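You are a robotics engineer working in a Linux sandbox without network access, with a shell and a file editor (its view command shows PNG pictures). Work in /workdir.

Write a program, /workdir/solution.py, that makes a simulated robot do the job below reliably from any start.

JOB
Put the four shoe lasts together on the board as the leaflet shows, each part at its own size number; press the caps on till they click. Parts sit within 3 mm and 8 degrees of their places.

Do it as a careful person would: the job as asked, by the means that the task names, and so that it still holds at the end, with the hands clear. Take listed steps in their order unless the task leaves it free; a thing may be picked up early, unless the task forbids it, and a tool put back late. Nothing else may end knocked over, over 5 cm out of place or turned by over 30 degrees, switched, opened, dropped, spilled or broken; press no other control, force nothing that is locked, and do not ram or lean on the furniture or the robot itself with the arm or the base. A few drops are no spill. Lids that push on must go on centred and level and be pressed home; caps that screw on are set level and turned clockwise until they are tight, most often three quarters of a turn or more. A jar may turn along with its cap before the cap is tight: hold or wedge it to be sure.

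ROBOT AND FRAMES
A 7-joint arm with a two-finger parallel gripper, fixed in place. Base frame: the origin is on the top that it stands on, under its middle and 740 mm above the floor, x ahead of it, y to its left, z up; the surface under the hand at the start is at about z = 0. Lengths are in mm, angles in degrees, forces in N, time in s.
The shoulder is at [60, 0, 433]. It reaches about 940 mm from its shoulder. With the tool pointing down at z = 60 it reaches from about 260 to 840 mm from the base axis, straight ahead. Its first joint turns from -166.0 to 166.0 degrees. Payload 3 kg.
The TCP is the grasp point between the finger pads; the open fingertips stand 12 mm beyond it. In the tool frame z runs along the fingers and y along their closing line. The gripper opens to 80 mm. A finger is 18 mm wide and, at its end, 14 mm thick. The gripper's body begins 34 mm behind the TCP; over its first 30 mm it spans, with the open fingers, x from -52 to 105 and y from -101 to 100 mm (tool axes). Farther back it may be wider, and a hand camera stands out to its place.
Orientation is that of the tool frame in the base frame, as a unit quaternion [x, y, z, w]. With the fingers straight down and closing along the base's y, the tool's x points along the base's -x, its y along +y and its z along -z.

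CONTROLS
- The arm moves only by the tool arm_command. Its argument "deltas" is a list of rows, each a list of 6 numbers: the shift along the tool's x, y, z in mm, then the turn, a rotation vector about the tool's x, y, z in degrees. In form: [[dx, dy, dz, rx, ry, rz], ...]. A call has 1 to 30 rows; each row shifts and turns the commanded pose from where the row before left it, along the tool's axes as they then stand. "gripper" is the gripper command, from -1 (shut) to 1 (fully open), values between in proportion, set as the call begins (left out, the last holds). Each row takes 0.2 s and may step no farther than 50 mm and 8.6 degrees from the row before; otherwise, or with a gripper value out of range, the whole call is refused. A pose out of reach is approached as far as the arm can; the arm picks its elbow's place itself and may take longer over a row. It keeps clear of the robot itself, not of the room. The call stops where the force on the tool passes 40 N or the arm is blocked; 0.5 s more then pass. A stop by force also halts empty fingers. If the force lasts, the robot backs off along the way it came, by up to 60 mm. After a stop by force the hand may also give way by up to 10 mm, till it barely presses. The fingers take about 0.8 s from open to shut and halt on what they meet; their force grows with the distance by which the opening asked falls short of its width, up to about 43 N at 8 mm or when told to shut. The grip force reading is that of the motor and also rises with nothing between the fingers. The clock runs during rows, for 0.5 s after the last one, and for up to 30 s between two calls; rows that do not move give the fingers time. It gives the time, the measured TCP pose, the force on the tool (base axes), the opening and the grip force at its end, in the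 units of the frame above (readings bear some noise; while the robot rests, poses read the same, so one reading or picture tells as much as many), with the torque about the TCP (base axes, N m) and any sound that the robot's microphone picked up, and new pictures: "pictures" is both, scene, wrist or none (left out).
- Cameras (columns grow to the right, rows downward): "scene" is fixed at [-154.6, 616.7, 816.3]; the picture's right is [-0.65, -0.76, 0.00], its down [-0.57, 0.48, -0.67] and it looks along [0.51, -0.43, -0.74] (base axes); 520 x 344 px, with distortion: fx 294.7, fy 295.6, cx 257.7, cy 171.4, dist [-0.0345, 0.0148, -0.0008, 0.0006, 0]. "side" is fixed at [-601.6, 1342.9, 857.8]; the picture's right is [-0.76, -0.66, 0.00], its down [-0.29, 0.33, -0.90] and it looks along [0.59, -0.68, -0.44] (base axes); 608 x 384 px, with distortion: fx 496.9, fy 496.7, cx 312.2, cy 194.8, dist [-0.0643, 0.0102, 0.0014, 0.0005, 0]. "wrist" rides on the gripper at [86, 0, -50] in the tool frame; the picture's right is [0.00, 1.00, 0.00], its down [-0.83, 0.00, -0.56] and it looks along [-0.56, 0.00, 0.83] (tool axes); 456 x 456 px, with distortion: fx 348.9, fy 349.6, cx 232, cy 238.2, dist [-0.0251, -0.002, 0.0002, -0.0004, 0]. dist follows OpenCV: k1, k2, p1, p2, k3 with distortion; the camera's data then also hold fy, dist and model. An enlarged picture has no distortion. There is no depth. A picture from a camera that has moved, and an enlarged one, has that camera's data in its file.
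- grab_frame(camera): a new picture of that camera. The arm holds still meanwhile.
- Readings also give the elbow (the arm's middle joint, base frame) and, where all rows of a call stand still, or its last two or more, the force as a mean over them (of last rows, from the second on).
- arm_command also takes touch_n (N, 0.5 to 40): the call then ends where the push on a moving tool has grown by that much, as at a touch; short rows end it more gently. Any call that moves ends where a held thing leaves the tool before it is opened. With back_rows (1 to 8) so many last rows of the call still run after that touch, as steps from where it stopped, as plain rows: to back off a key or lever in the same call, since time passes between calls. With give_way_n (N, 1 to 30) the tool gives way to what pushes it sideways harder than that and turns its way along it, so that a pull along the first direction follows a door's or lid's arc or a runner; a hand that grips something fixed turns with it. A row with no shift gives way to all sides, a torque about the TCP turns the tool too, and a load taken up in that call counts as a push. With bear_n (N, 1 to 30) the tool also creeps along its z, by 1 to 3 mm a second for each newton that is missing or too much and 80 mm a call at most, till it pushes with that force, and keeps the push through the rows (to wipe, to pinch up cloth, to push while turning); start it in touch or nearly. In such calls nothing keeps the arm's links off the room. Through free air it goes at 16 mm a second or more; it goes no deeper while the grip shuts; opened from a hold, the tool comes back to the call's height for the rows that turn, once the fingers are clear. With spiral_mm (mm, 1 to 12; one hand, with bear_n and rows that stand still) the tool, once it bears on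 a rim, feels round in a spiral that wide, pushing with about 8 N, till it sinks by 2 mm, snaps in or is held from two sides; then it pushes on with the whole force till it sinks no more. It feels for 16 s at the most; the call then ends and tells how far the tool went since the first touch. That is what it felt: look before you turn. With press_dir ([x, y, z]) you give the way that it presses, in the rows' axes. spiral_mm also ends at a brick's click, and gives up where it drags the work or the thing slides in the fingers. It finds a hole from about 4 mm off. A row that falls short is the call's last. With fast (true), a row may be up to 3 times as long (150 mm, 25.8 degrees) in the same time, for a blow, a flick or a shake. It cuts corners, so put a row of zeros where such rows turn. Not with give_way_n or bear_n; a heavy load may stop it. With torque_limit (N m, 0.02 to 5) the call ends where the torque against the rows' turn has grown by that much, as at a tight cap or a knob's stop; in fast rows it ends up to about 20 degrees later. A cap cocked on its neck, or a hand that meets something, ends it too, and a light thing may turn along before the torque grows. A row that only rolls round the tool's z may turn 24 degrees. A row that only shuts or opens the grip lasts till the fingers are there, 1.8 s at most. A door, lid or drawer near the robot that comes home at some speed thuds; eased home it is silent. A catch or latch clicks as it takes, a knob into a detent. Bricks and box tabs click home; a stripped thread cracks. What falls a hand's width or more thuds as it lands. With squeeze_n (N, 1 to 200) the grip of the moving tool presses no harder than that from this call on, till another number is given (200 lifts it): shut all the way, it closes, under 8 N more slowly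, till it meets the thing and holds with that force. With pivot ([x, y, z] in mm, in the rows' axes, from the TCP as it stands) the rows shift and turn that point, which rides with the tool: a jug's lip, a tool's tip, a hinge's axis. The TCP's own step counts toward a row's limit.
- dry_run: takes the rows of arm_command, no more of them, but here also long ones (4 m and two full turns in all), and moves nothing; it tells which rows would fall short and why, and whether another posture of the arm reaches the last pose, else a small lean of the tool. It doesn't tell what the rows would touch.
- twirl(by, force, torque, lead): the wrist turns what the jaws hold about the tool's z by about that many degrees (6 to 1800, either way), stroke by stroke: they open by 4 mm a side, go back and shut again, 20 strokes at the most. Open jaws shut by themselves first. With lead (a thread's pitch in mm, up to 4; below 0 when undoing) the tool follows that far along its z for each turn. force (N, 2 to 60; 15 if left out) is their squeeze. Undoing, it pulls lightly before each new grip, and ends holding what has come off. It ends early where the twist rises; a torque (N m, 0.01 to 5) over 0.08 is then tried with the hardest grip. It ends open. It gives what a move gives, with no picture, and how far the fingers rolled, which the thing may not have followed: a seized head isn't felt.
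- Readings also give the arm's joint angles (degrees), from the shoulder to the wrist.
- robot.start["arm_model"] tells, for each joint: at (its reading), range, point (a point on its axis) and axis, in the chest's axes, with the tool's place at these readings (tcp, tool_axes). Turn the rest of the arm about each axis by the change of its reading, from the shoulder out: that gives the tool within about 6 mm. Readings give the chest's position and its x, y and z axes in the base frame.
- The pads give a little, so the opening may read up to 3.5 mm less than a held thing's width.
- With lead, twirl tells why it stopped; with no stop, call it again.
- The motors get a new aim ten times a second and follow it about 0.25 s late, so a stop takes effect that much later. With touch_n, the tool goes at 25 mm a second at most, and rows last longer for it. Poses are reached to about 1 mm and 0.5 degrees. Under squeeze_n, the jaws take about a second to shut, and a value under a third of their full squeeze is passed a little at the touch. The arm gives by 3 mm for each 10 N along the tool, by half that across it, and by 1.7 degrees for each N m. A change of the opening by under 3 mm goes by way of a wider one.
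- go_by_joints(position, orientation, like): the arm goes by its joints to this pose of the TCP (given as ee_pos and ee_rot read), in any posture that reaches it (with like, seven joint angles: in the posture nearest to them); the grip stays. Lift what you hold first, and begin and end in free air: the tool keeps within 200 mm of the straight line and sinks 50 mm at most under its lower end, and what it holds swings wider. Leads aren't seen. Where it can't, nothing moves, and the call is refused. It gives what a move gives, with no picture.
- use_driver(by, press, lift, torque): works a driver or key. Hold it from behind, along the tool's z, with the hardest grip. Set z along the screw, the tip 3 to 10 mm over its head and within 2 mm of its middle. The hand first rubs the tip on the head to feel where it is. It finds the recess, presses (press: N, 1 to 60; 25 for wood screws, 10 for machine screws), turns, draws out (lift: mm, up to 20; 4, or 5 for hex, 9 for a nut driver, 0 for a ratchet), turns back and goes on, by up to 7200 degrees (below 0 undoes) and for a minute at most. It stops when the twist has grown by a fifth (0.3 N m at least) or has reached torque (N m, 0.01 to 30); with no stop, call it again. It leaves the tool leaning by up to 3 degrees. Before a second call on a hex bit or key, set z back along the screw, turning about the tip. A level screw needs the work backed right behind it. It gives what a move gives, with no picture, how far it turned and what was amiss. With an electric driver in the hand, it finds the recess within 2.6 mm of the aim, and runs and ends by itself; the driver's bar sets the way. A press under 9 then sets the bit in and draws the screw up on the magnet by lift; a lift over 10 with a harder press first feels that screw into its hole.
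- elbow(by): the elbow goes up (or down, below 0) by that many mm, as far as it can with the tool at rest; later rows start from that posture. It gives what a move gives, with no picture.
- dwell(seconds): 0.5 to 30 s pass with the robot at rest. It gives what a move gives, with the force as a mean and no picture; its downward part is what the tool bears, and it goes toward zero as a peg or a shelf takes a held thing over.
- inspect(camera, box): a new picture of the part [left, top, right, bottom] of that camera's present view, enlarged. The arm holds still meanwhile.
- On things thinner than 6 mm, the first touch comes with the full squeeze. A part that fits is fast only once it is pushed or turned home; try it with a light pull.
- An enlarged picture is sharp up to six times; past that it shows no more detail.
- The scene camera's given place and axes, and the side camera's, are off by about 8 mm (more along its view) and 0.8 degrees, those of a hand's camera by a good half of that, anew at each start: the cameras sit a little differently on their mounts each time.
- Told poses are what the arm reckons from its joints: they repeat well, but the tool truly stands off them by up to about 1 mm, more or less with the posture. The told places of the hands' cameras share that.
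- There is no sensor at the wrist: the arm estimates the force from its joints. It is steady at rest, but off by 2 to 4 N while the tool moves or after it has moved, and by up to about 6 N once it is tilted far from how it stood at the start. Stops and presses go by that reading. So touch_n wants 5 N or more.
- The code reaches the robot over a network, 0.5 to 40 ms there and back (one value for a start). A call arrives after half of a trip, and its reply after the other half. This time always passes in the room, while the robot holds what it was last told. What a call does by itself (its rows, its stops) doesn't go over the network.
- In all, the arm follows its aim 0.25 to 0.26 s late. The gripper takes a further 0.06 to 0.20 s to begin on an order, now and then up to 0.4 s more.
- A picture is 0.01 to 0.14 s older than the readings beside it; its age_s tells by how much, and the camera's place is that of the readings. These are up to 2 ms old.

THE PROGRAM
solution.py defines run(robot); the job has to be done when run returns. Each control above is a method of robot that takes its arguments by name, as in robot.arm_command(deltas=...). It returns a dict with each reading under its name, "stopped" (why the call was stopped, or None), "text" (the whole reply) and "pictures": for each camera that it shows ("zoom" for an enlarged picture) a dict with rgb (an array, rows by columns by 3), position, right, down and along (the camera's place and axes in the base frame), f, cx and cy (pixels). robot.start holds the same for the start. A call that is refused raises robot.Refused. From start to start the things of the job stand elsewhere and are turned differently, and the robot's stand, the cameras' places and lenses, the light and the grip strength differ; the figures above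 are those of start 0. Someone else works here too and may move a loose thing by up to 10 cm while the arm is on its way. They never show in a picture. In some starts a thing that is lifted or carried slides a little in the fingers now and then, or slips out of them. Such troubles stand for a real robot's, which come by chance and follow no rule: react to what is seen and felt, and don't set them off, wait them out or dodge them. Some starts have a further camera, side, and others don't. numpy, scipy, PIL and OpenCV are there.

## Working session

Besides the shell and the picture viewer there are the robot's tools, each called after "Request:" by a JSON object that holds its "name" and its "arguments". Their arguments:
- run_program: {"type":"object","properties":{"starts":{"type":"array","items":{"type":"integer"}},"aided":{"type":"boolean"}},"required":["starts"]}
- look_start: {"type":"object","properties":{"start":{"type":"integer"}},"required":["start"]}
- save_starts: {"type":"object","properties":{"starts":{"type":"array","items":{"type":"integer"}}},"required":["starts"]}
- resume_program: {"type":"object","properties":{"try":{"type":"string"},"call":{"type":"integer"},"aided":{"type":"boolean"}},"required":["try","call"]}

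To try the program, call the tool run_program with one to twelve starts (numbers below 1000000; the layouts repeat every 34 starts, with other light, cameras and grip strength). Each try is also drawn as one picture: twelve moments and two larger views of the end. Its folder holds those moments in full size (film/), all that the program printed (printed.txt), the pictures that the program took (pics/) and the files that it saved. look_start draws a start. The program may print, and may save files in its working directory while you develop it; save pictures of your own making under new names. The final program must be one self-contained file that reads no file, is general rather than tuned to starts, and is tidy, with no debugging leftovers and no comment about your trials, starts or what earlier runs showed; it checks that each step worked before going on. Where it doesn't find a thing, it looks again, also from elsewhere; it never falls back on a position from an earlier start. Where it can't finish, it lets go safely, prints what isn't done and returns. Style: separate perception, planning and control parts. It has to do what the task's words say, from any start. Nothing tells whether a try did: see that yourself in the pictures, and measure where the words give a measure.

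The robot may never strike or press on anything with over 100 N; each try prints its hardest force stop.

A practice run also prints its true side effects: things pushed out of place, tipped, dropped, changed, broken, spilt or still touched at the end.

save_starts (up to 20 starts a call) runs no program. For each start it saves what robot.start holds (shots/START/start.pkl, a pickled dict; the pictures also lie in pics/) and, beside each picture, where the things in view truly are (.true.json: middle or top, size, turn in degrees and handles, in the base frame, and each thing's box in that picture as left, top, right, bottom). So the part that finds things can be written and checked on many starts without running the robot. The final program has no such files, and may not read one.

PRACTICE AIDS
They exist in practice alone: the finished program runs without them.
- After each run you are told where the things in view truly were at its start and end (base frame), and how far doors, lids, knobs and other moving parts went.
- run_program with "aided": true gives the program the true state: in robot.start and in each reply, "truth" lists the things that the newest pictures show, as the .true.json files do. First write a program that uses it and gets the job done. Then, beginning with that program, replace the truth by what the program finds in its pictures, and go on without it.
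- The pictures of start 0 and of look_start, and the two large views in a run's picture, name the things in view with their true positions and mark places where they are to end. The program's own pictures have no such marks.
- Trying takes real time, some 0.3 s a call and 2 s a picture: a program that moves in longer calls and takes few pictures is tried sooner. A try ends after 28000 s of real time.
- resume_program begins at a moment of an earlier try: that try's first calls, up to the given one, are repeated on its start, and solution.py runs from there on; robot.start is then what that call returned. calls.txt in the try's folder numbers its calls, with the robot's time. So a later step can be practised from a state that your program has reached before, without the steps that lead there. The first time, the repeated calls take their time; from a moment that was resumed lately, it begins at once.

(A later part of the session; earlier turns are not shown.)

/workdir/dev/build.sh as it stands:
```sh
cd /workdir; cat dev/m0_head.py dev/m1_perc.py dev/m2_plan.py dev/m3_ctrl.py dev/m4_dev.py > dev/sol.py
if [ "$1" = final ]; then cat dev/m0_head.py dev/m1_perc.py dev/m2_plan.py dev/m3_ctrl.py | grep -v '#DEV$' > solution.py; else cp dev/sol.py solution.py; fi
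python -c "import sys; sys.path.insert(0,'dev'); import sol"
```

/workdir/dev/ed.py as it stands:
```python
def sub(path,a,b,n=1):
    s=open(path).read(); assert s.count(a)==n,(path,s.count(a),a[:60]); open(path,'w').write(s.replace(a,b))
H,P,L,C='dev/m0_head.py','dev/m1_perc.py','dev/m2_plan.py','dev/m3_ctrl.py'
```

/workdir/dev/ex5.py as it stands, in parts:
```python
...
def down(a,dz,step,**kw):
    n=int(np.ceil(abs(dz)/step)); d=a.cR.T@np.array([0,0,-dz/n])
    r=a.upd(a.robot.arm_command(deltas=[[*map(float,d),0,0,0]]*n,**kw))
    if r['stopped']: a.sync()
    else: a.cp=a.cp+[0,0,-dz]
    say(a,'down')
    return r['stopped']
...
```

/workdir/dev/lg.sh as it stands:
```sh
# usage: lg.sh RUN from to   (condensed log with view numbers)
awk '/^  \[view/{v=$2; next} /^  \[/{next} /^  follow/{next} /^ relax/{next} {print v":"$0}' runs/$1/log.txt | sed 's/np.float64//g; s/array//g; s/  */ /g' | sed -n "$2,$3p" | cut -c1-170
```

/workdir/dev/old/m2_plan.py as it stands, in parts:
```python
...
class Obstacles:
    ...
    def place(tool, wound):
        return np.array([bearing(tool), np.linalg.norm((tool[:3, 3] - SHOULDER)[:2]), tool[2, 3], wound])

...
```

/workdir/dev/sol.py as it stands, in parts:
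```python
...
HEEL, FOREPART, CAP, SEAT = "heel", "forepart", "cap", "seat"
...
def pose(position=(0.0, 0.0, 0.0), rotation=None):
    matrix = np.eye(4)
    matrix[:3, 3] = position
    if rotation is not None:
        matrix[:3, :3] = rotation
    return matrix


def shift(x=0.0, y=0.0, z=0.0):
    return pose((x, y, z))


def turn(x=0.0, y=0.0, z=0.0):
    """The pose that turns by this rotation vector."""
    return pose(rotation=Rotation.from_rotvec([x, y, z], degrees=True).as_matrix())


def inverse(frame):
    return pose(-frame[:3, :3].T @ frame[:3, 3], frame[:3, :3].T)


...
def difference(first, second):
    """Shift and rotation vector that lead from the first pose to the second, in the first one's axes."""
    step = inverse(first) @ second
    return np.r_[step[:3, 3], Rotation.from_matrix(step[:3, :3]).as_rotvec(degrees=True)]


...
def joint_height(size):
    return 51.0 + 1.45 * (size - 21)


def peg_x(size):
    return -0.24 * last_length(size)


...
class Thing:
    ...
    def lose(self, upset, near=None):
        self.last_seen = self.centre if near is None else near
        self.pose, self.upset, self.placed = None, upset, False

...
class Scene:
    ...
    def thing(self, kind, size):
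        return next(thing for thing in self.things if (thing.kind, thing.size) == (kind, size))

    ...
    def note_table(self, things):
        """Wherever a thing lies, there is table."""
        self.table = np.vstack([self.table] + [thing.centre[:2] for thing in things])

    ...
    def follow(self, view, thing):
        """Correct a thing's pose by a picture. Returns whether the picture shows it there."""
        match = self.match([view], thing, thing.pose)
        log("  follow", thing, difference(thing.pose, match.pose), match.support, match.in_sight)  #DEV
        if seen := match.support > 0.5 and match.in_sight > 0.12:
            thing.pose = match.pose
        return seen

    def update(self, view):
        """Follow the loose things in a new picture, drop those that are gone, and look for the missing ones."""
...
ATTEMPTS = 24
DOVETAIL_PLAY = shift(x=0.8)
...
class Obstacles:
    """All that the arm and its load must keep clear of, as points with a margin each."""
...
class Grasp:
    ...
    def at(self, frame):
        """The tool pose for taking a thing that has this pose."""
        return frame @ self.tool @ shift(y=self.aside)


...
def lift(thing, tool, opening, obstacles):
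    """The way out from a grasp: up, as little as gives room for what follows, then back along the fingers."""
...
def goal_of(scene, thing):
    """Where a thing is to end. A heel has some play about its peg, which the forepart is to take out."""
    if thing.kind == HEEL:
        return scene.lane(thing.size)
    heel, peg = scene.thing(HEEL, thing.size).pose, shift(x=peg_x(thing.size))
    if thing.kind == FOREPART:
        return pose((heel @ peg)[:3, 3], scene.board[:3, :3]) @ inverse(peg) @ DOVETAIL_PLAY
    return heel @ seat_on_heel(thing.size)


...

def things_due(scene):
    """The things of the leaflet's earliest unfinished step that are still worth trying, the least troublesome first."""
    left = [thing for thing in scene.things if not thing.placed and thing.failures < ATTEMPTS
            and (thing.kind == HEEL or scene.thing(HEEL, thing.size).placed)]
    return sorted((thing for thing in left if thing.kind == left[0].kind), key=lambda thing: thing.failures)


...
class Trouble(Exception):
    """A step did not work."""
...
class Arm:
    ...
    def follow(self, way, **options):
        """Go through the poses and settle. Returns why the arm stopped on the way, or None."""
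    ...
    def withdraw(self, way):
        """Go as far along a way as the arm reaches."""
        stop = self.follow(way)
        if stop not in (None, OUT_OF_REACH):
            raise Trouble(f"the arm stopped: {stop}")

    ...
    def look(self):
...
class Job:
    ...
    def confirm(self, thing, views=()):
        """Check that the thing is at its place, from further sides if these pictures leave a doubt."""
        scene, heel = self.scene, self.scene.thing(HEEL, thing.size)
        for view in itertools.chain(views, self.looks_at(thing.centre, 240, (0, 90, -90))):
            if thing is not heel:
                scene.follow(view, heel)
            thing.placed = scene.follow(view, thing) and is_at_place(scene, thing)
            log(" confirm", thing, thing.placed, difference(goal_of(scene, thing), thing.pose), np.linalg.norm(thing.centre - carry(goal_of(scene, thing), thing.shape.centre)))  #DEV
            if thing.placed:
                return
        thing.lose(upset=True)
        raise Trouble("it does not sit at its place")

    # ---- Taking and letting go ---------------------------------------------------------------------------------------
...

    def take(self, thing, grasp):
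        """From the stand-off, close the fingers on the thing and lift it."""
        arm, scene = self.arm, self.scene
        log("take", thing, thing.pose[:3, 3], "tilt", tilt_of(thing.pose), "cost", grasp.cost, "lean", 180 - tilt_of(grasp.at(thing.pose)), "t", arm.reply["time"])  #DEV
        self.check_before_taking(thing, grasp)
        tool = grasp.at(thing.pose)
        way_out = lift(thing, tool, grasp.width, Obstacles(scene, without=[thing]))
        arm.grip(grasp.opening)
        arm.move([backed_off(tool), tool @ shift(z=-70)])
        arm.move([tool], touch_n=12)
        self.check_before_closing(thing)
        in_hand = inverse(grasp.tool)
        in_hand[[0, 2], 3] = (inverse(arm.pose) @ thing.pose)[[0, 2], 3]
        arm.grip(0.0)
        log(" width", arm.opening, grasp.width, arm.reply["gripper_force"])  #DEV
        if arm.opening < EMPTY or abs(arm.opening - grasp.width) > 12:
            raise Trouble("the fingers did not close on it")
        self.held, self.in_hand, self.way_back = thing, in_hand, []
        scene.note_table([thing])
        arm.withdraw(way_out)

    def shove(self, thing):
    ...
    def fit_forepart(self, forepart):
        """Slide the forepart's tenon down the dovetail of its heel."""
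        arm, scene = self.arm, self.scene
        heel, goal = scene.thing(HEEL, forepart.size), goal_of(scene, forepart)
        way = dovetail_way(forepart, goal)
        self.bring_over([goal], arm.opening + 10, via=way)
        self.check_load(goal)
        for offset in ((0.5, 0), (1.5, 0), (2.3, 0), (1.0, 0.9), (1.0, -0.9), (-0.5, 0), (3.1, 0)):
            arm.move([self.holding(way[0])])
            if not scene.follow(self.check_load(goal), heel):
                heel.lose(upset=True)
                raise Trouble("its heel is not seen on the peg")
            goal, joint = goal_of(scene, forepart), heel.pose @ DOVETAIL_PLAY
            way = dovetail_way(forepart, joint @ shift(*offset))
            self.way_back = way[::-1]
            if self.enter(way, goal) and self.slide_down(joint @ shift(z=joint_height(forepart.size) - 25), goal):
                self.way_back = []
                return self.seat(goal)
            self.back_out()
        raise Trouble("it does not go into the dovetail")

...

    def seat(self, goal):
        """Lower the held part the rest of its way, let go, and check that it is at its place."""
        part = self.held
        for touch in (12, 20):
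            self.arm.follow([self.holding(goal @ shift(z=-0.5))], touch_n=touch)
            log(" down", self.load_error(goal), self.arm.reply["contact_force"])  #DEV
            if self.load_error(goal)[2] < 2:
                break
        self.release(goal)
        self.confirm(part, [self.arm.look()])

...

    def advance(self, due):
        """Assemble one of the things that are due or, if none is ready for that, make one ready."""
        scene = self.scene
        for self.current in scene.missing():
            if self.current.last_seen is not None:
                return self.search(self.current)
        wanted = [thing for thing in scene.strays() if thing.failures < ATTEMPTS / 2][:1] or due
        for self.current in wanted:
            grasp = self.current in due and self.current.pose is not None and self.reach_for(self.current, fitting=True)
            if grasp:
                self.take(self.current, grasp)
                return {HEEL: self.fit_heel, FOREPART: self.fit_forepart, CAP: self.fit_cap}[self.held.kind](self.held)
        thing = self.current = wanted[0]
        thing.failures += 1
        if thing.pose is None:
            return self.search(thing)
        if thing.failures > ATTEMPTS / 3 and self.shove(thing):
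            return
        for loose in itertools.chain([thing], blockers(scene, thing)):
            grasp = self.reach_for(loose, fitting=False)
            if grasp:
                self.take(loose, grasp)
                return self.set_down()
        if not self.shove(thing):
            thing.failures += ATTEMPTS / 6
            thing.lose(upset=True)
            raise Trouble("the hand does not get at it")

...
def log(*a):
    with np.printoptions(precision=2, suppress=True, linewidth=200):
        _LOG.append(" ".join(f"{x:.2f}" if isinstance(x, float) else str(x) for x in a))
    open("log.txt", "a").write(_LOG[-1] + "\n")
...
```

```bash
cd /workdir && mkdir -p dev/old5 && cp dev/m*.py dev/final_candidate.py dev/old5/ && python - <<'EOF'
import sys; sys.path.insert(0,'dev')
from ed import *
sub(L,"""        return pose((heel @ peg)[:3, 3], scene.board[:3, :3]) @ inverse(peg) @ DOVETAIL_PLAY
""","""        return pose((heel @ peg)[:3, 3], scene.board[:3, :3]) @ inverse(peg)
""")
sub(L,'''def things_due(scene):
''','''def is_in_dovetail(scene, thing):
    """Whether a thing is a forepart whose tenon sits in its heel, even if askew or not quite down."""
    if thing.kind != FOREPART or not scene.thing(HEEL, thing.size).placed:
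        return False
    error = difference(goal_of(scene, thing), thing.pose)
    return np.linalg.norm(error[:2]) < 5 and error[2] < joint_height(thing.size) / 2


def things_due(scene):
''')
sub(C,'''    def take(self, thing, grasp):
        """From the stand-off, close the fingers on the thing and lift it."""
        arm, scene = self.arm, self.scene
''','''    def close_on(self, thing, grasp):
        """From the stand-off, go in and close the fingers on the thing."""
        arm = self.arm
''')
sub(C,'''        way_out = lift(thing, tool, grasp.width, Obstacles(scene, without=[thing]))
''','')
sub(C,'''        scene.note_table([thing])
        arm.withdraw(way_out)
''','''        self.scene.note_table([thing])

    def take(self, thing, grasp):
        """From the stand-off, grip the thing and lift it."""
        self.close_on(thing, grasp)
        self.arm.withdraw(lift(thing, grasp.at(thing.pose), grasp.width, Obstacles(self.scene, without=[thing])))
''')
sub(C,'''        heel, goal = scene.thing(HEEL, forepart.size), goal_of(scene, forepart)
''','''        heel, goal = scene.thing(HEEL, forepart.size), goal_of(scene, forepart) @ DOVETAIL_PLAY
''')
sub(C,'''            goal, joint = goal_of(scene, forepart), heel.pose @ DOVETAIL_PLAY
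''','''            goal, joint = goal_of(scene, forepart) @ DOVETAIL_PLAY, heel.pose @ DOVETAIL_PLAY
''')
sub(C,'''    def seat(self, goal):
''','''    def straighten(self, forepart, grasp):
        """From the stand-off, bring a forepart that sits askew in its dovetail to its place without drawing it out."""
        self.scene.follow(self.arm.look(), self.scene.thing(HEEL, forepart.size))
        log("straighten", forepart, difference(goal_of(self.scene, forepart), forepart.pose))  #DEV
        self.close_on(forepart, grasp)
        self.seat(goal_of(self.scene, forepart) @ DOVETAIL_PLAY)

    def seat(self, goal):
''')
sub(C,'''            if grasp:
                self.take(self.current, grasp)
                return {HEEL: self.fit_heel, FOREPART: self.fit_forepart, CAP: self.fit_cap}[self.held.kind](self.held)
''','''            if grasp:
                return self.assemble(self.current, grasp)
''')
sub(C,'''    def advance(self, due):
''','''    def assemble(self, thing, grasp):
        """From the stand-off, bring a thing to its place."""
        if is_in_dovetail(self.scene, thing) and thing.failures < ATTEMPTS / 3:
            return self.straighten(thing, grasp)
        self.take(thing, grasp)
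        return {HEEL: self.fit_heel, FOREPART: self.fit_forepart, CAP: self.fit_cap}[thing.kind](thing)

    def advance(self, due):
''')
EOF
grep -n "DOVETAIL_PLAY\|goal_of" dev/m2_plan.py dev/m3_ctrl.py | cut -c1-150; sed -n '/def lift/,/^def approach_cost/p' dev/m2_plan.py
cat > dev/x3.py <<'EOF'

# practice only: seat some foreparts askew, and raise a false alarm on others in the last inspection
_seat, _inspect, _at_place = Job.seat, Job.inspect, is_at_place
ALARM = set()
def seat(self, goal):
    part = self.held
    if part.kind == FOREPART and part.size in (21, 25, 27) and not getattr(part, "spoilt", False):
        part.spoilt = True
        peg = shift(x=peg_x(part.size))
        goal = goal @ peg @ turn(z={21: 3.5, 25: -3.0, 27: 2.5}[part.size]) @ inverse(peg)
    ALARM.discard(part.size)
    return _seat(self, goal)
def inspect(self):
    if not getattr(self, "alarmed", False):
        self.alarmed = True
        ALARM.update((21, 23))
    return _inspect(self)
def is_at_place(scene, thing):
    return _at_place(scene, thing) and not (thing.kind == FOREPART and thing.size in ALARM)
Job.seat, Job.inspect = seat, inspect
EOF
sh dev/build.sh && cat dev/sol.py dev/x3.py > solution.py && python -m py_compile solution.py && echo ok
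```

```text
dev/m2_plan.py:13:DOVETAIL_PLAY = shift(x=0.8)
dev/m2_plan.py:387:def goal_of(scene, thing):
dev/m2_plan.py:424:    error = np.linalg.norm(thing.centre - carry(goal_of(scene, thing), thing.shape.centre))
dev/m2_plan.py:432:    error = difference(goal_of(scene, thing), thing.pose)
dev/m2_plan.py:446:        return [goal_of(scene, thing)]
dev/m2_plan.py:447:    return [goal_of(scene, thing) @ turn(z=yaw - yaw_of(tool_in_thing)) for yaw in (180, 0, 135, 225, 90, 270)]
dev/m3_ctrl.py:244:            log(" confirm", thing, thing.placed, difference(goal_of(scene, thing), thing.pose), np.linalg.norm(thing.centre - carry
dev/m3_ctrl.py:405:        goal = self.bring_over([goal_of(scene, heel)], arm.opening + 10)
dev/m3_ctrl.py:425:        heel, goal = scene.thing(HEEL, forepart.size), goal_of(scene, forepart) @ DOVETAIL_PLAY
dev/m3_ctrl.py:434:            goal, joint = goal_of(scene, forepart) @ DOVETAIL_PLAY, heel.pose @ DOVETAIL_PLAY
dev/m3_ctrl.py:473:        log("straighten", forepart, difference(goal_of(self.scene, forepart), forepart.pose))  #DEV
dev/m3_ctrl.py:475:        self.seat(goal_of(self.scene, forepart) @ DOVETAIL_PLAY)
def lift(thing, tool, opening, obstacles):
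    """The way out from a grasp: up, as little as gives room for what follows, then back along the fingers."""
    def room(step):
        load_room = obstacles.thing_room(thing.shape, step @ inverse(tool) @ thing.pose) - 2
        return min(0.0, obstacles.hand_room(step, opening), load_room)

    ways = ([shift(z=rise) @ tool, shift(z=rise) @ backed_off(tool)] for rise in (10, 25, 45, 65, 1))
    return max(ways, key=lambda way: min(map(room, line(tool, way[0], 3)[1:] + line(*way, 8))))


def approach_cost(tool, opening, obstacles, slack=2.5):
ok
```

Request:
{"name": "run_program", "arguments": {"starts": [3406,234], "aided": true}}

```text
start 3406: the program ran to its end; ended at 722 s after 597 calls; force stops 0; side effects: none; picture: runs/034_start3406/film.png
truly, at the start (base frame, mm): heel block middle [189.0, -335.0, 30.0], turned -95.0 degrees; last forepart middle [455.0, 173.0, 25.0], turned -108.0 degrees; heel block middle [294.0, 163.0, 32.0], turned -98.0 degrees; last forepart middle [389.0, -498.0, 27.0], turned -88.0 degrees; heel block middle [78.0, -487.0, 33.0], turned -133.0 degrees; last forepart middle [514.0, 387.0, 28.0], turned 62.0 degrees; heel block middle [264.0, 390.0, 35.0], turned -36.0 degrees; last forepart middle [386.0, -387.0, 30.0], turned 29.0 degrees; size cap middle [348.0, 484.0, 6.0], turned -25.0 degrees; size cap middle [195.0, -436.0, 6.0], turned -74.0 degrees; size cap middle [571.0, -482.0, 6.0], turned 108.0 degrees; size cap middle [450.0, 279.0, 6.0], turned 34.0 degrees; leaflet middle [586.0, -166.0, 133.0], turned -94.0 degrees
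truly, at the end (base frame, mm): heel block middle [388.0, 68.0, 44.0], turned -90.0 degrees; last forepart middle [322.0, 70.0, 39.0], turned -90.0 degrees; heel block middle [390.0, -24.0, 46.0], turned -90.0 degrees; last forepart middle [318.0, -24.0, 41.0], turned -90.0 degrees; heel block middle [393.0, -116.0, 47.0], turned -90.0 degrees; last forepart middle [314.0, -114.0, 42.0], turned -90.0 degrees; heel block middle [396.0, -208.0, 49.0], turned -89.0 degrees; last forepart middle [310.0, -207.0, 44.0], turned -90.0 degrees; size cap middle [393.0, 68.0, 75.0], turned -144.0 degrees; size cap middle [396.0, -24.0, 78.0], turned 35.0 degrees; size cap middle [400.0, -116.0, 81.0], turned -142.0 degrees; size cap middle [403.0, -208.0, 84.0], turned -27.0 degrees; leaflet middle [586.0, -166.0, 133.0], turned -94.0 degrees
forepart 21: it does not sit at its place
forepart 25: it does not sit at its place
forepart 27: it does not sit at its place
cap 21: the fingers did not close on it
forepart 21: it does not sit at its place
forepart 23: it does not sit at its place
All four lasts are together.

start 234: the program ran to its end; ended at 754 s after 633 calls; force stops 0; side effects: none; picture: runs/034_start234/film.png
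truly, at the start (base frame, mm): heel block middle [416.0, -180.0, 30.0], turned -64.0 degrees; last forepart middle [157.0, 347.0, 25.0], turned 78.0 degrees; heel block middle [-85.0, 304.0, 32.0], turned -147.0 degrees; last forepart middle [682.0, -138.0, 27.0], turned -102.0 degrees; heel block middle [318.0, -159.0, 33.0], turned -79.0 degrees; last forepart middle [209.0, 471.0, 28.0], turned 104.0 degrees; heel block middle [127.0, 553.0, 35.0], turned 85.0 degrees; last forepart middle [573.0, -6.0, 30.0], turned 168.0 degrees; size cap middle [-10.0, 350.0, 6.0], turned 36.0 degrees; size cap middle [393.0, -311.0, 6.0], turned -102.0 degrees; size cap middle [548.0, -115.0, 6.0], turned 40.0 degrees; leaflet middle [467.0, 297.0, 133.0], turned -45.0 degrees
truly, at the end (base frame, mm): heel block middle [226.0, 251.0, 44.0], turned -44.0 degrees; last forepart middle [178.0, 205.0, 39.0], turned -46.0 degrees; heel block middle [293.0, 188.0, 46.0], turned -45.0 degrees; last forepart middle [241.0, 137.0, 41.0], turned -45.0 degrees; heel block middle [360.0, 125.0, 47.0], turned -45.0 degrees; last forepart middle [303.0, 69.0, 42.0], turned -44.0 degrees; heel block middle [427.0, 63.0, 49.0], turned -44.0 degrees; last forepart middle [366.0, 2.0, 44.0], turned -45.0 degrees; size cap middle [230.0, 255.0, 75.0], turned 70.0 degrees; size cap middle [298.0, 192.0, 78.0], turned -68.0 degrees; size cap middle [365.0, 129.0, 81.0], turned -86.0 degrees; size cap middle [432.0, 68.0, 84.0], turned 48.0 degrees; leaflet middle [467.0, 297.0, 133.0], turned -45.0 degrees
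heel 21: it is no longer where it was
forepart 21: it does not sit at its place
forepart 25: it does not sit at its place
forepart 27: it does not sit at its place
forepart 21: it does not sit at its place
forepart 23: it does not sit at its place
All four lasts are together.
```

```bash
cd /workdir && sh dev/build.sh final && for r in 034_start3406 034_start234; do echo == $r; sh dev/lg.sh $r 1 900 | grep -A7 "straighten" | grep "straighten\|confirm\|down\|width" | cut -c1-130; done; sh dev/lg.sh 034_start3406 1 900 | grep -B6 -A10 "did not close" | cut -c1-150
```

```text
== 034_start3406
51:straighten forepart 21 [ 2.62 1.53 -6.6 1.35 -5.09 3.47]
53: width 46.20 46.38 36.50
53: down [-1.56 -0.3 -0.85 0.01 -0.18 0.08] [1.7, 0.4, -2.4]
54: confirm forepart 21 True [-0.29 -0.4 -0. 0. 0. 0.53] 0.28
81:straighten forepart 25 [-0.18 -1.58 0. 0. -0. -2. ]
83: width 48.60 49.82 37.40
83: down [-1.26 -0.04 -0.02 -0.11 0. -0.26] [0.2, 0.5, -1.2]
84: confirm forepart 25 True [-0.16 -0.2 -0. 0. 0. -0.32] 0.51
102:straighten forepart 27 [ 1.39 0.88 -0. -0. -0. 3.2 ]
104: width 50.90 52.21 37.20
104: down [-0.54 0.52 -0.04 -0.23 0.23 0.08] [0.5, -0.9, 3.1]
105: confirm forepart 27 True [ 0.68 0.75 -0. 0. -0. 0.12] 1.10
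145:straighten forepart 21 [ 0.52 -0.04 -0. -0. 0. 0.34]
147: width 43.90 45.04 36.90
147: down [-1.3 -0.79 -0.23 0.23 -0. -0.03] [0.5, -0.1, 3.2]
148: confirm forepart 21 True [-0.41 -0.59 0. -0. -0. -0.14] 0.80
149:straighten forepart 23 [ 0.32 2.6 -2.83 3.84 -2. -1.85]
151: width 48.50 48.86 36.80
151: down [-1.08 0.54 0.37 0.6 0.06 0.12] [1.5, 0.8, 1.9]
152: confirm forepart 23 True [-0.92 0.2 -0. 0. 0. 0.56] 1.12
153: confirm heel 21 True [ 1.49 -0.34 -0. 0. 0. -0.6 ] 1.49
== 034_start234
61:straighten forepart 21 [-0.31 2.35 0. -0. 0. 3.85]
63: width 42.00 43.91 38.20
63: down [-0.93 0.6 0.21 0.4 -0.03 1.77] [-0.2, -1.3, 2.4]
64: confirm forepart 21 False [-0.39 0.43 0. -0. 0. 2.45] 2.26
93:straighten forepart 25 [ 0.34 -1.29 0. -0. -0. -2.42]
95: width 48.50 49.82 37.60
95: down [-0.05 0.92 0.83 0.03 0.36 0.01] [1.6, -0.1, 1.0]
96: confirm forepart 25 True [ 0.68 0. -0. -0. 0. 0.94] 1.07
114:straighten forepart 27 [0.55 1.63 0. 0. 0. 2.89]
116: width 50.90 52.21 37.80
116: down [ 0.33 -0.16 0.53 -0.02 0.26 0.16] [0.8, -1.1, 5.2]
117: confirm forepart 27 True [ 0.55 0.29 -0. 0. 0. 0.21] 0.74
154:straighten forepart 21 [-0.21 1.42 0. 0. -0. 1.34]
156: width 42.00 43.91 37.90
156: down [-0.71 0.01 0.73 0.23 -0.16 -0.1 ] [-1.3, 0.2, 2.3]
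157: confirm forepart 21 True [ 0.07 0.04 -0. 0. 0. -0.39] 0.26
158:straighten forepart 23 [-0.02 -1.32 0. -0. 0. 0.13]
160: width 45.60 47.43 37.80
160: down [ 0.26 -0.5 0.11 0. 0. -0.1 ] [-0.7, 0.3, 7.0]
161: confirm forepart 23 True [ 0.82 -0.13 -0. -0. 0. 0.29] 0.83
162: confirm heel 21 True [ 0.13 0.42 -0. 0. 0. -0.01] 0.45
104: down [-0.54 0.52 -0.04 -0.23 0.23 0.08] [0.5, -0.9, 3.1]
105: confirm forepart 27 True [ 0.68 0.75 -0. 0. -0. 0.12] 1.10
105:take cap 21 [346.3 483.95 -0. ] tilt 0.00 cost 0.00 lean 0.00 t 478.70
106: hover [-0.02 -0.1 -0. 0. -0. 0. ] 0.95 1.00 [ 63.6 35.4 -3.7 121.9 5.3 22.7 -34.2]
107: at grasp [0. 0. 0. 0. 0. 0.] 0.00 1.00
107: width 0.00 20.00 28.70
107:TROUBLE cap 21: the fingers did not close on it
108:take cap 23 [ 194.2 -435.57 -0. ] tilt 0.00 cost 0.00 lean 0.00 t 497.40
109: hover [ 0.39 -0.19 -0. -0. 0. -0. ] 0.88 1.00 [-24.8 35.4 -38.4 137.6 58.9 24.8 -4.4]
110: at grasp [-0.25 -0.44 -0. 0. -0. -0. ] 0.82 1.00
110: width 18.80 20.00 37.00
111: in hand [-0.01 -0.05 -0.61 1.3 -0.48 -0. ] 0.91 0.46 18.80
111: seat [ 0.3 -0.5 -0. 0. -0. -0. ] 0.93 1.00
111: pressed [-0.13 -0.19 -1.42 -0.06 0.13 -0.34] [-3.0, -2.3, 23.4] heard: snap
112: confirm cap 23 True [ -1.39 -0.25 -0. 0. -0. -68.8 ] 1.41
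112:take cap 25 [ 569.83 -481.24 0. ] tilt 0.00 cost 3.00 lean 30.00 t 527.90
113: hover [ 1.31 -0.01 -0. -0. 0. -0. ] 0.97 1.00 [-46.7 73.5 -13.6 49.1 38.7 79.5 42.8]
```

```bash
cd /workdir && python - <<'EOF'
import sys; sys.path.insert(0,'dev')
from ed import *
sub(C,'''        scene, heel = self.scene, self.scene.thing(HEEL, thing.size)
        for view in itertools.chain(views,''','''        scene, heel, seen = self.scene, self.scene.thing(HEEL, thing.size), False
        for view in itertools.chain(views,''')
sub(C,'''            thing.placed = scene.follow(view, thing) and is_at_place(scene, thing)
''','''            seen = scene.follow(view, thing)
            thing.placed = seen and is_at_place(scene, thing)
''')
sub(C,'''        thing.lose(upset=True)
        raise Trouble("it does not sit at its place")
''','''        if not (seen and is_in_dovetail(scene, thing)):
            thing.lose(upset=True)
        raise Trouble("it does not sit at its place")
''')
EOF
sed -n '/def confirm/,/# ---- Taking/p' dev/m3_ctrl.py | cut -c1-130; sh dev/build.sh && cat dev/sol.py dev/x3.py > solution.py && python -m py_compile solution.py && echo ok
```

```text
    def confirm(self, thing, views=()):
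        """Check that the thing is at its place, from further sides if these pictures leave a doubt."""
        scene, heel, seen = self.scene, self.scene.thing(HEEL, thing.size), False
        for view in itertools.chain(views, self.looks_at(thing.centre, 240, (0, 90, -90))):
            if thing is not heel:
                scene.follow(view, heel)
            seen = scene.follow(view, thing)
            thing.placed = seen and is_at_place(scene, thing)
            log(" confirm", thing, thing.placed, difference(goal_of(scene, thing), thing.pose), np.linalg.norm(thing.centre - carr
            if thing.placed:
                return
        if not (seen and is_in_dovetail(scene, thing)):
            thing.lose(upset=True)
        raise Trouble("it does not sit at its place")

    # ---- Taking and letting go ---------------------------------------------------------------------------------------
ok
```

Request:
{"name": "run_program", "arguments": {"starts": [3406,3411], "aided": true}}

```text
start 3406: the program ran to its end; ended at 797 s after 652 calls; force stops 0; side effects: none; picture: runs/035_start3406/film.png
truly, at the start (base frame, mm): heel block middle [189.0, -335.0, 30.0], turned -95.0 degrees; last forepart middle [455.0, 173.0, 25.0], turned -108.0 degrees; heel block middle [294.0, 163.0, 32.0], turned -98.0 degrees; last forepart middle [389.0, -498.0, 27.0], turned -88.0 degrees; heel block middle [78.0, -487.0, 33.0], turned -133.0 degrees; last forepart middle [514.0, 387.0, 28.0], turned 62.0 degrees; heel block middle [264.0, 390.0, 35.0], turned -36.0 degrees; last forepart middle [386.0, -387.0, 30.0], turned 29.0 degrees; size cap middle [348.0, 484.0, 6.0], turned -25.0 degrees; size cap middle [195.0, -436.0, 6.0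], turned -74.0 degrees; size cap middle [571.0, -482.0, 6.0], turned 108.0 degrees; size cap middle [450.0, 279.0, 6.0], turned 34.0 degrees; leaflet middle [586.0, -166.0, 133.0], turned -94.0 degrees
truly, at the end (base frame, mm): heel block middle [388.0, 68.0, 44.0], turned -90.0 degrees; last forepart middle [321.0, 69.0, 39.0], turned -90.0 degrees; heel block middle [391.0, -24.0, 46.0], turned -91.0 degrees; last forepart middle [319.0, -22.0, 41.0], turned -90.0 degrees; heel block middle [393.0, -116.0, 47.0], turned -90.0 degrees; last forepart middle [313.0, -114.0, 42.0], turned -90.0 degrees; heel block middle [396.0, -208.0, 49.0], turned -89.0 degrees; last forepart middle [310.0, -207.0, 44.0], turned -90.0 degrees; size cap middle [393.0, 68.0, 75.0], turned -85.0 degrees; size cap middle [397.0, -24.0, 78.0], turned 42.0 degrees; size cap middle [400.0, -116.0, 81.0], turned -142.0 degrees; size cap middle [403.0, -208.0, 84.0], turned -150.0 degrees; leaflet middle [586.0, -166.0, 133.0], turned -94.0 degrees
heel 25: the arm stopped: stopped in row 5: the held thing left the tool; the commanded pose is now the measured one
forepart 21: it does not sit at its place
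forepart 25: it does not sit at its place
forepart 27: it does not sit at its place
forepart 27: it does not sit at its place
cap 23: it does not lie as it seemed to
cap 27: the arm stopped: stopped in row 3: the held thing left the tool; the commanded pose is now the measured one
cap 23: the arm stopped: stopped in row 12: the held thing left the tool; the commanded pose is now the measured one
forepart 21: it does not sit at its place
forepart 23: it does not sit at its place
All four lasts are together.

start 3411: the program ran to its end; ended at 620 s after 540 calls; force stops 0; side effects: none; picture: runs/035_start3411/film.png
truly, at the start (base frame, mm): heel block middle [34.0, -434.0, 30.0], turned 95.0 degrees; last forepart middle [483.0, 88.0, 25.0], turned -105.0 degrees; heel block middle [699.0, 4.0, 32.0], turned -135.0 degrees; last forepart middle [-11.0, -261.0, 27.0], turned -150.0 degrees; heel block middle [-122.0, -339.0, 33.0], turned 145.0 degrees; last forepart middle [662.0, -99.0, 28.0], turned 37.0 degrees; heel block middle [401.0, 331.0, 35.0], turned 174.0 degrees; last forepart middle [98.0, -572.0, 30.0], turned -28.0 degrees; size cap middle [403.0, 204.0, 6.0], turned -177.0 degrees; size cap middle [220.0, -521.0, 6.0], turned 141.0 degrees; size cap middle [159.0, -454.0, 6.0], turned -47.0 degrees; size cap middle [431.0, 165.0, 6.0], turned -111.0 degrees
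truly, at the end (base frame, mm): heel block middle [464.0, -85.0, 44.0], turned -134.0 degrees; last forepart middle [418.0, -37.0, 39.0], turned -135.0 degrees; heel block middle [401.0, -152.0, 46.0], turned -135.0 degrees; last forepart middle [350.0, -99.0, 41.0], turned -135.0 degrees; heel block middle [338.0, -219.0, 47.0], turned -135.0 degrees; last forepart middle [282.0, -161.0, 42.0], turned -135.0 degrees; heel block middle [275.0, -285.0, 49.0], turned -135.0 degrees; last forepart middle [214.0, -223.0, 44.0], turned -135.0 degrees; size cap middle [468.0, -88.0, 75.0], turned -22.0 degrees; size cap middle [405.0, -156.0, 78.0], turned 87.0 degrees; size cap middle [342.0, -224.0, 81.0], turned -112.0 degrees; size cap middle [280.0, -290.0, 84.0], turned 33.0 degrees; leaflet middle [472.0, -333.0, 133.0], turned -138.0 degrees
forepart 21: it does not sit at its place
forepart 25: the arm stopped: stopped in row 5: the held thing left the tool; the commanded pose is now the measured one
forepart 27: it does not sit at its place
forepart 25: it does not sit at its place
forepart 21: it does not sit at its place
forepart 23: it does not sit at its place
All four lasts are together.
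```

```bash
cd /workdir && sh dev/build.sh final && for r in 035_start3406 035_start3411; do echo == $r; sh dev/lg.sh $r 1 900 | grep -A7 "straighten" | grep "straighten\|confirm fore\|TROUBLE" | cut -c1-130; done; awk 'length>120{print FILENAME": "FNR}' solution.py; grep -c "DEV" solution.py; python -m py_compile solution.py && echo compiles; diff dev/final_candidate.py solution.py
```

```text
== 035_start3406
54:straighten forepart 21 [-0.7 0.95 -0. 0. -0. 3.96]
57: confirm forepart 21 True [ 0.72 0.14 -0. -0. 0. 0.12] 0.76
80:straighten forepart 25 [-1.22 -3.86 -0. 0. -0. -2.44]
83: confirm forepart 25 True [ 0.98 -0.51 -0. 0. 0. -0.21] 1.19
97:straighten forepart 27 [ 0.29 0.44 -0. 0. -0. 2.69]
100: confirm forepart 27 False [ 1.24 0.87 -0. 0. 0. 2.13] 3.13
105:straighten forepart 27 [ 0.55 0.33 -0. 0. -0. 2.24]
108: confirm forepart 27 True [ 0.81 0.3 -0. -0. -0. -0.17] 0.82
157:straighten forepart 21 [ 1.37 0.18 -0. 0. -0. -0.77]
160: confirm forepart 21 True [1.1 0.08 0. 0. 0. 0.05] 1.11
161:straighten forepart 23 [ 0.13 -0.29 -0. 0. -0. -0.15]
164: confirm forepart 23 True [-0.17 -0.39 -0. 0. -0. -0.08] 0.49
== 035_start3411
47:straighten forepart 21 [ 0.4 0.71 -0. -0. -0. 3.97]
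50: confirm forepart 21 True [ 0.24 0.18 -0. -0. -0. -0.43] 0.26
80:straighten forepart 27 [-0.25 1.28 -0. 0. -0. 3.78]
83: confirm forepart 27 True [ 1.12 0.25 -0. 0. 0. 0.41] 1.30
97:straighten forepart 25 [-0.28 -2.89 -0. 0. -0. -3.21]
100: confirm forepart 25 True [ 1.18 -0.2 -0. -0. -0. 0.08] 1.19
129:straighten forepart 21 [ 1.67 0.19 -0. 0. -0. 0.41]
132: confirm forepart 21 True [ 0.21 0.51 -0. -0. -0. -0.65] 0.19
133:straighten forepart 23 [-0.04 -0.52 -0. 0. 0. 0.41]
136: confirm forepart 23 True [-0.16 -0. -0. -0. 0. -0.2 ] 0.23
0
compiles
1391c1391
<         return pose((heel @ peg)[:3, 3], scene.board[:3, :3]) @ inverse(peg) @ DOVETAIL_PLAY
---
>         return pose((heel @ peg)[:3, 3], scene.board[:3, :3]) @ inverse(peg)
1425a1426,1433
> def is_in_dovetail(scene, thing):
>     """Whether a thing is a forepart whose tenon sits in its heel, even if askew or not quite down."""
>     if thing.kind != FOREPART or not scene.thing(HEEL, thing.size).placed:
>         return False
>     error = difference(goal_of(scene, thing), thing.pose)
>     return np.linalg.norm(error[:2]) < 5 and error[2] < joint_height(thing.size) / 2
> 
> 
1799c1807
<         scene, heel = self.scene, self.scene.thing(HEEL, thing.size)
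---
>         scene, heel, seen = self.scene, self.scene.thing(HEEL, thing.size), False
1803c1811,1812
<             thing.placed = scene.follow(view, thing) and is_at_place(scene, thing)
---
>             seen = scene.follow(view, thing)
>             thing.placed = seen and is_at_place(scene, thing)
1806c1815,1816
<         thing.lose(upset=True)
---
>         if not (seen and is_in_dovetail(scene, thing)):
>             thing.lose(upset=True)
1842,1844c1852,1854
<     def take(self, thing, grasp):
<         """From the stand-off, close the fingers on the thing and lift it."""
<         arm, scene = self.arm, self.scene
---
>     def close_on(self, thing, grasp):
>         """From the stand-off, go in and close the fingers on the thing."""
>         arm = self.arm
1847d1856
<         way_out = lift(thing, tool, grasp.width, Obstacles(scene, without=[thing]))
1858,1859c1867,1872
<         scene.note_table([thing])
<         arm.withdraw(way_out)
---
>         self.scene.note_table([thing])
> 
>     def take(self, thing, grasp):
>         """From the stand-off, grip the thing and lift it."""
>         self.close_on(thing, grasp)
>         self.arm.withdraw(lift(thing, grasp.at(thing.pose), grasp.width, Obstacles(self.scene, without=[thing])))
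1972c1985
<         heel, goal = scene.thing(HEEL, forepart.size), goal_of(scene, forepart)
---
>         heel, goal = scene.thing(HEEL, forepart.size), goal_of(scene, forepart) @ DOVETAIL_PLAY
1981c1994
<             goal, joint = goal_of(scene, forepart), heel.pose @ DOVETAIL_PLAY
---
>             goal, joint = goal_of(scene, forepart) @ DOVETAIL_PLAY, heel.pose @ DOVETAIL_PLAY
2014a2028,2033
>     def straighten(self, forepart, grasp):
>         """From the stand-off, bring a forepart that sits askew in its dovetail to its place without drawing it out."""
>         self.scene.follow(self.arm.look(), self.scene.thing(HEEL, forepart.size))
>         self.close_on(forepart, grasp)
>         self.seat(goal_of(self.scene, forepart) @ DOVETAIL_PLAY)
> 
2043a2063,2069
>     def assemble(self, thing, grasp):
>         """From the stand-off, bring a thing to its place."""
>         if is_in_dovetail(self.scene, thing) and thing.failures < ATTEMPTS / 3:
>             return self.straighten(thing, grasp)
>         self.take(thing, grasp)
>         return {HEEL: self.fit_heel, FOREPART: self.fit_forepart, CAP: self.fit_cap}[thing.kind](thing)
> 
2054,2055c2080
<                 self.take(self.current, grasp)
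<                 return {HEEL: self.fit_heel, FOREPART: self.fit_forepart, CAP: self.fit_cap}[self.held.kind](self.held)
---
>                 return self.assemble(self.current, grasp)
```

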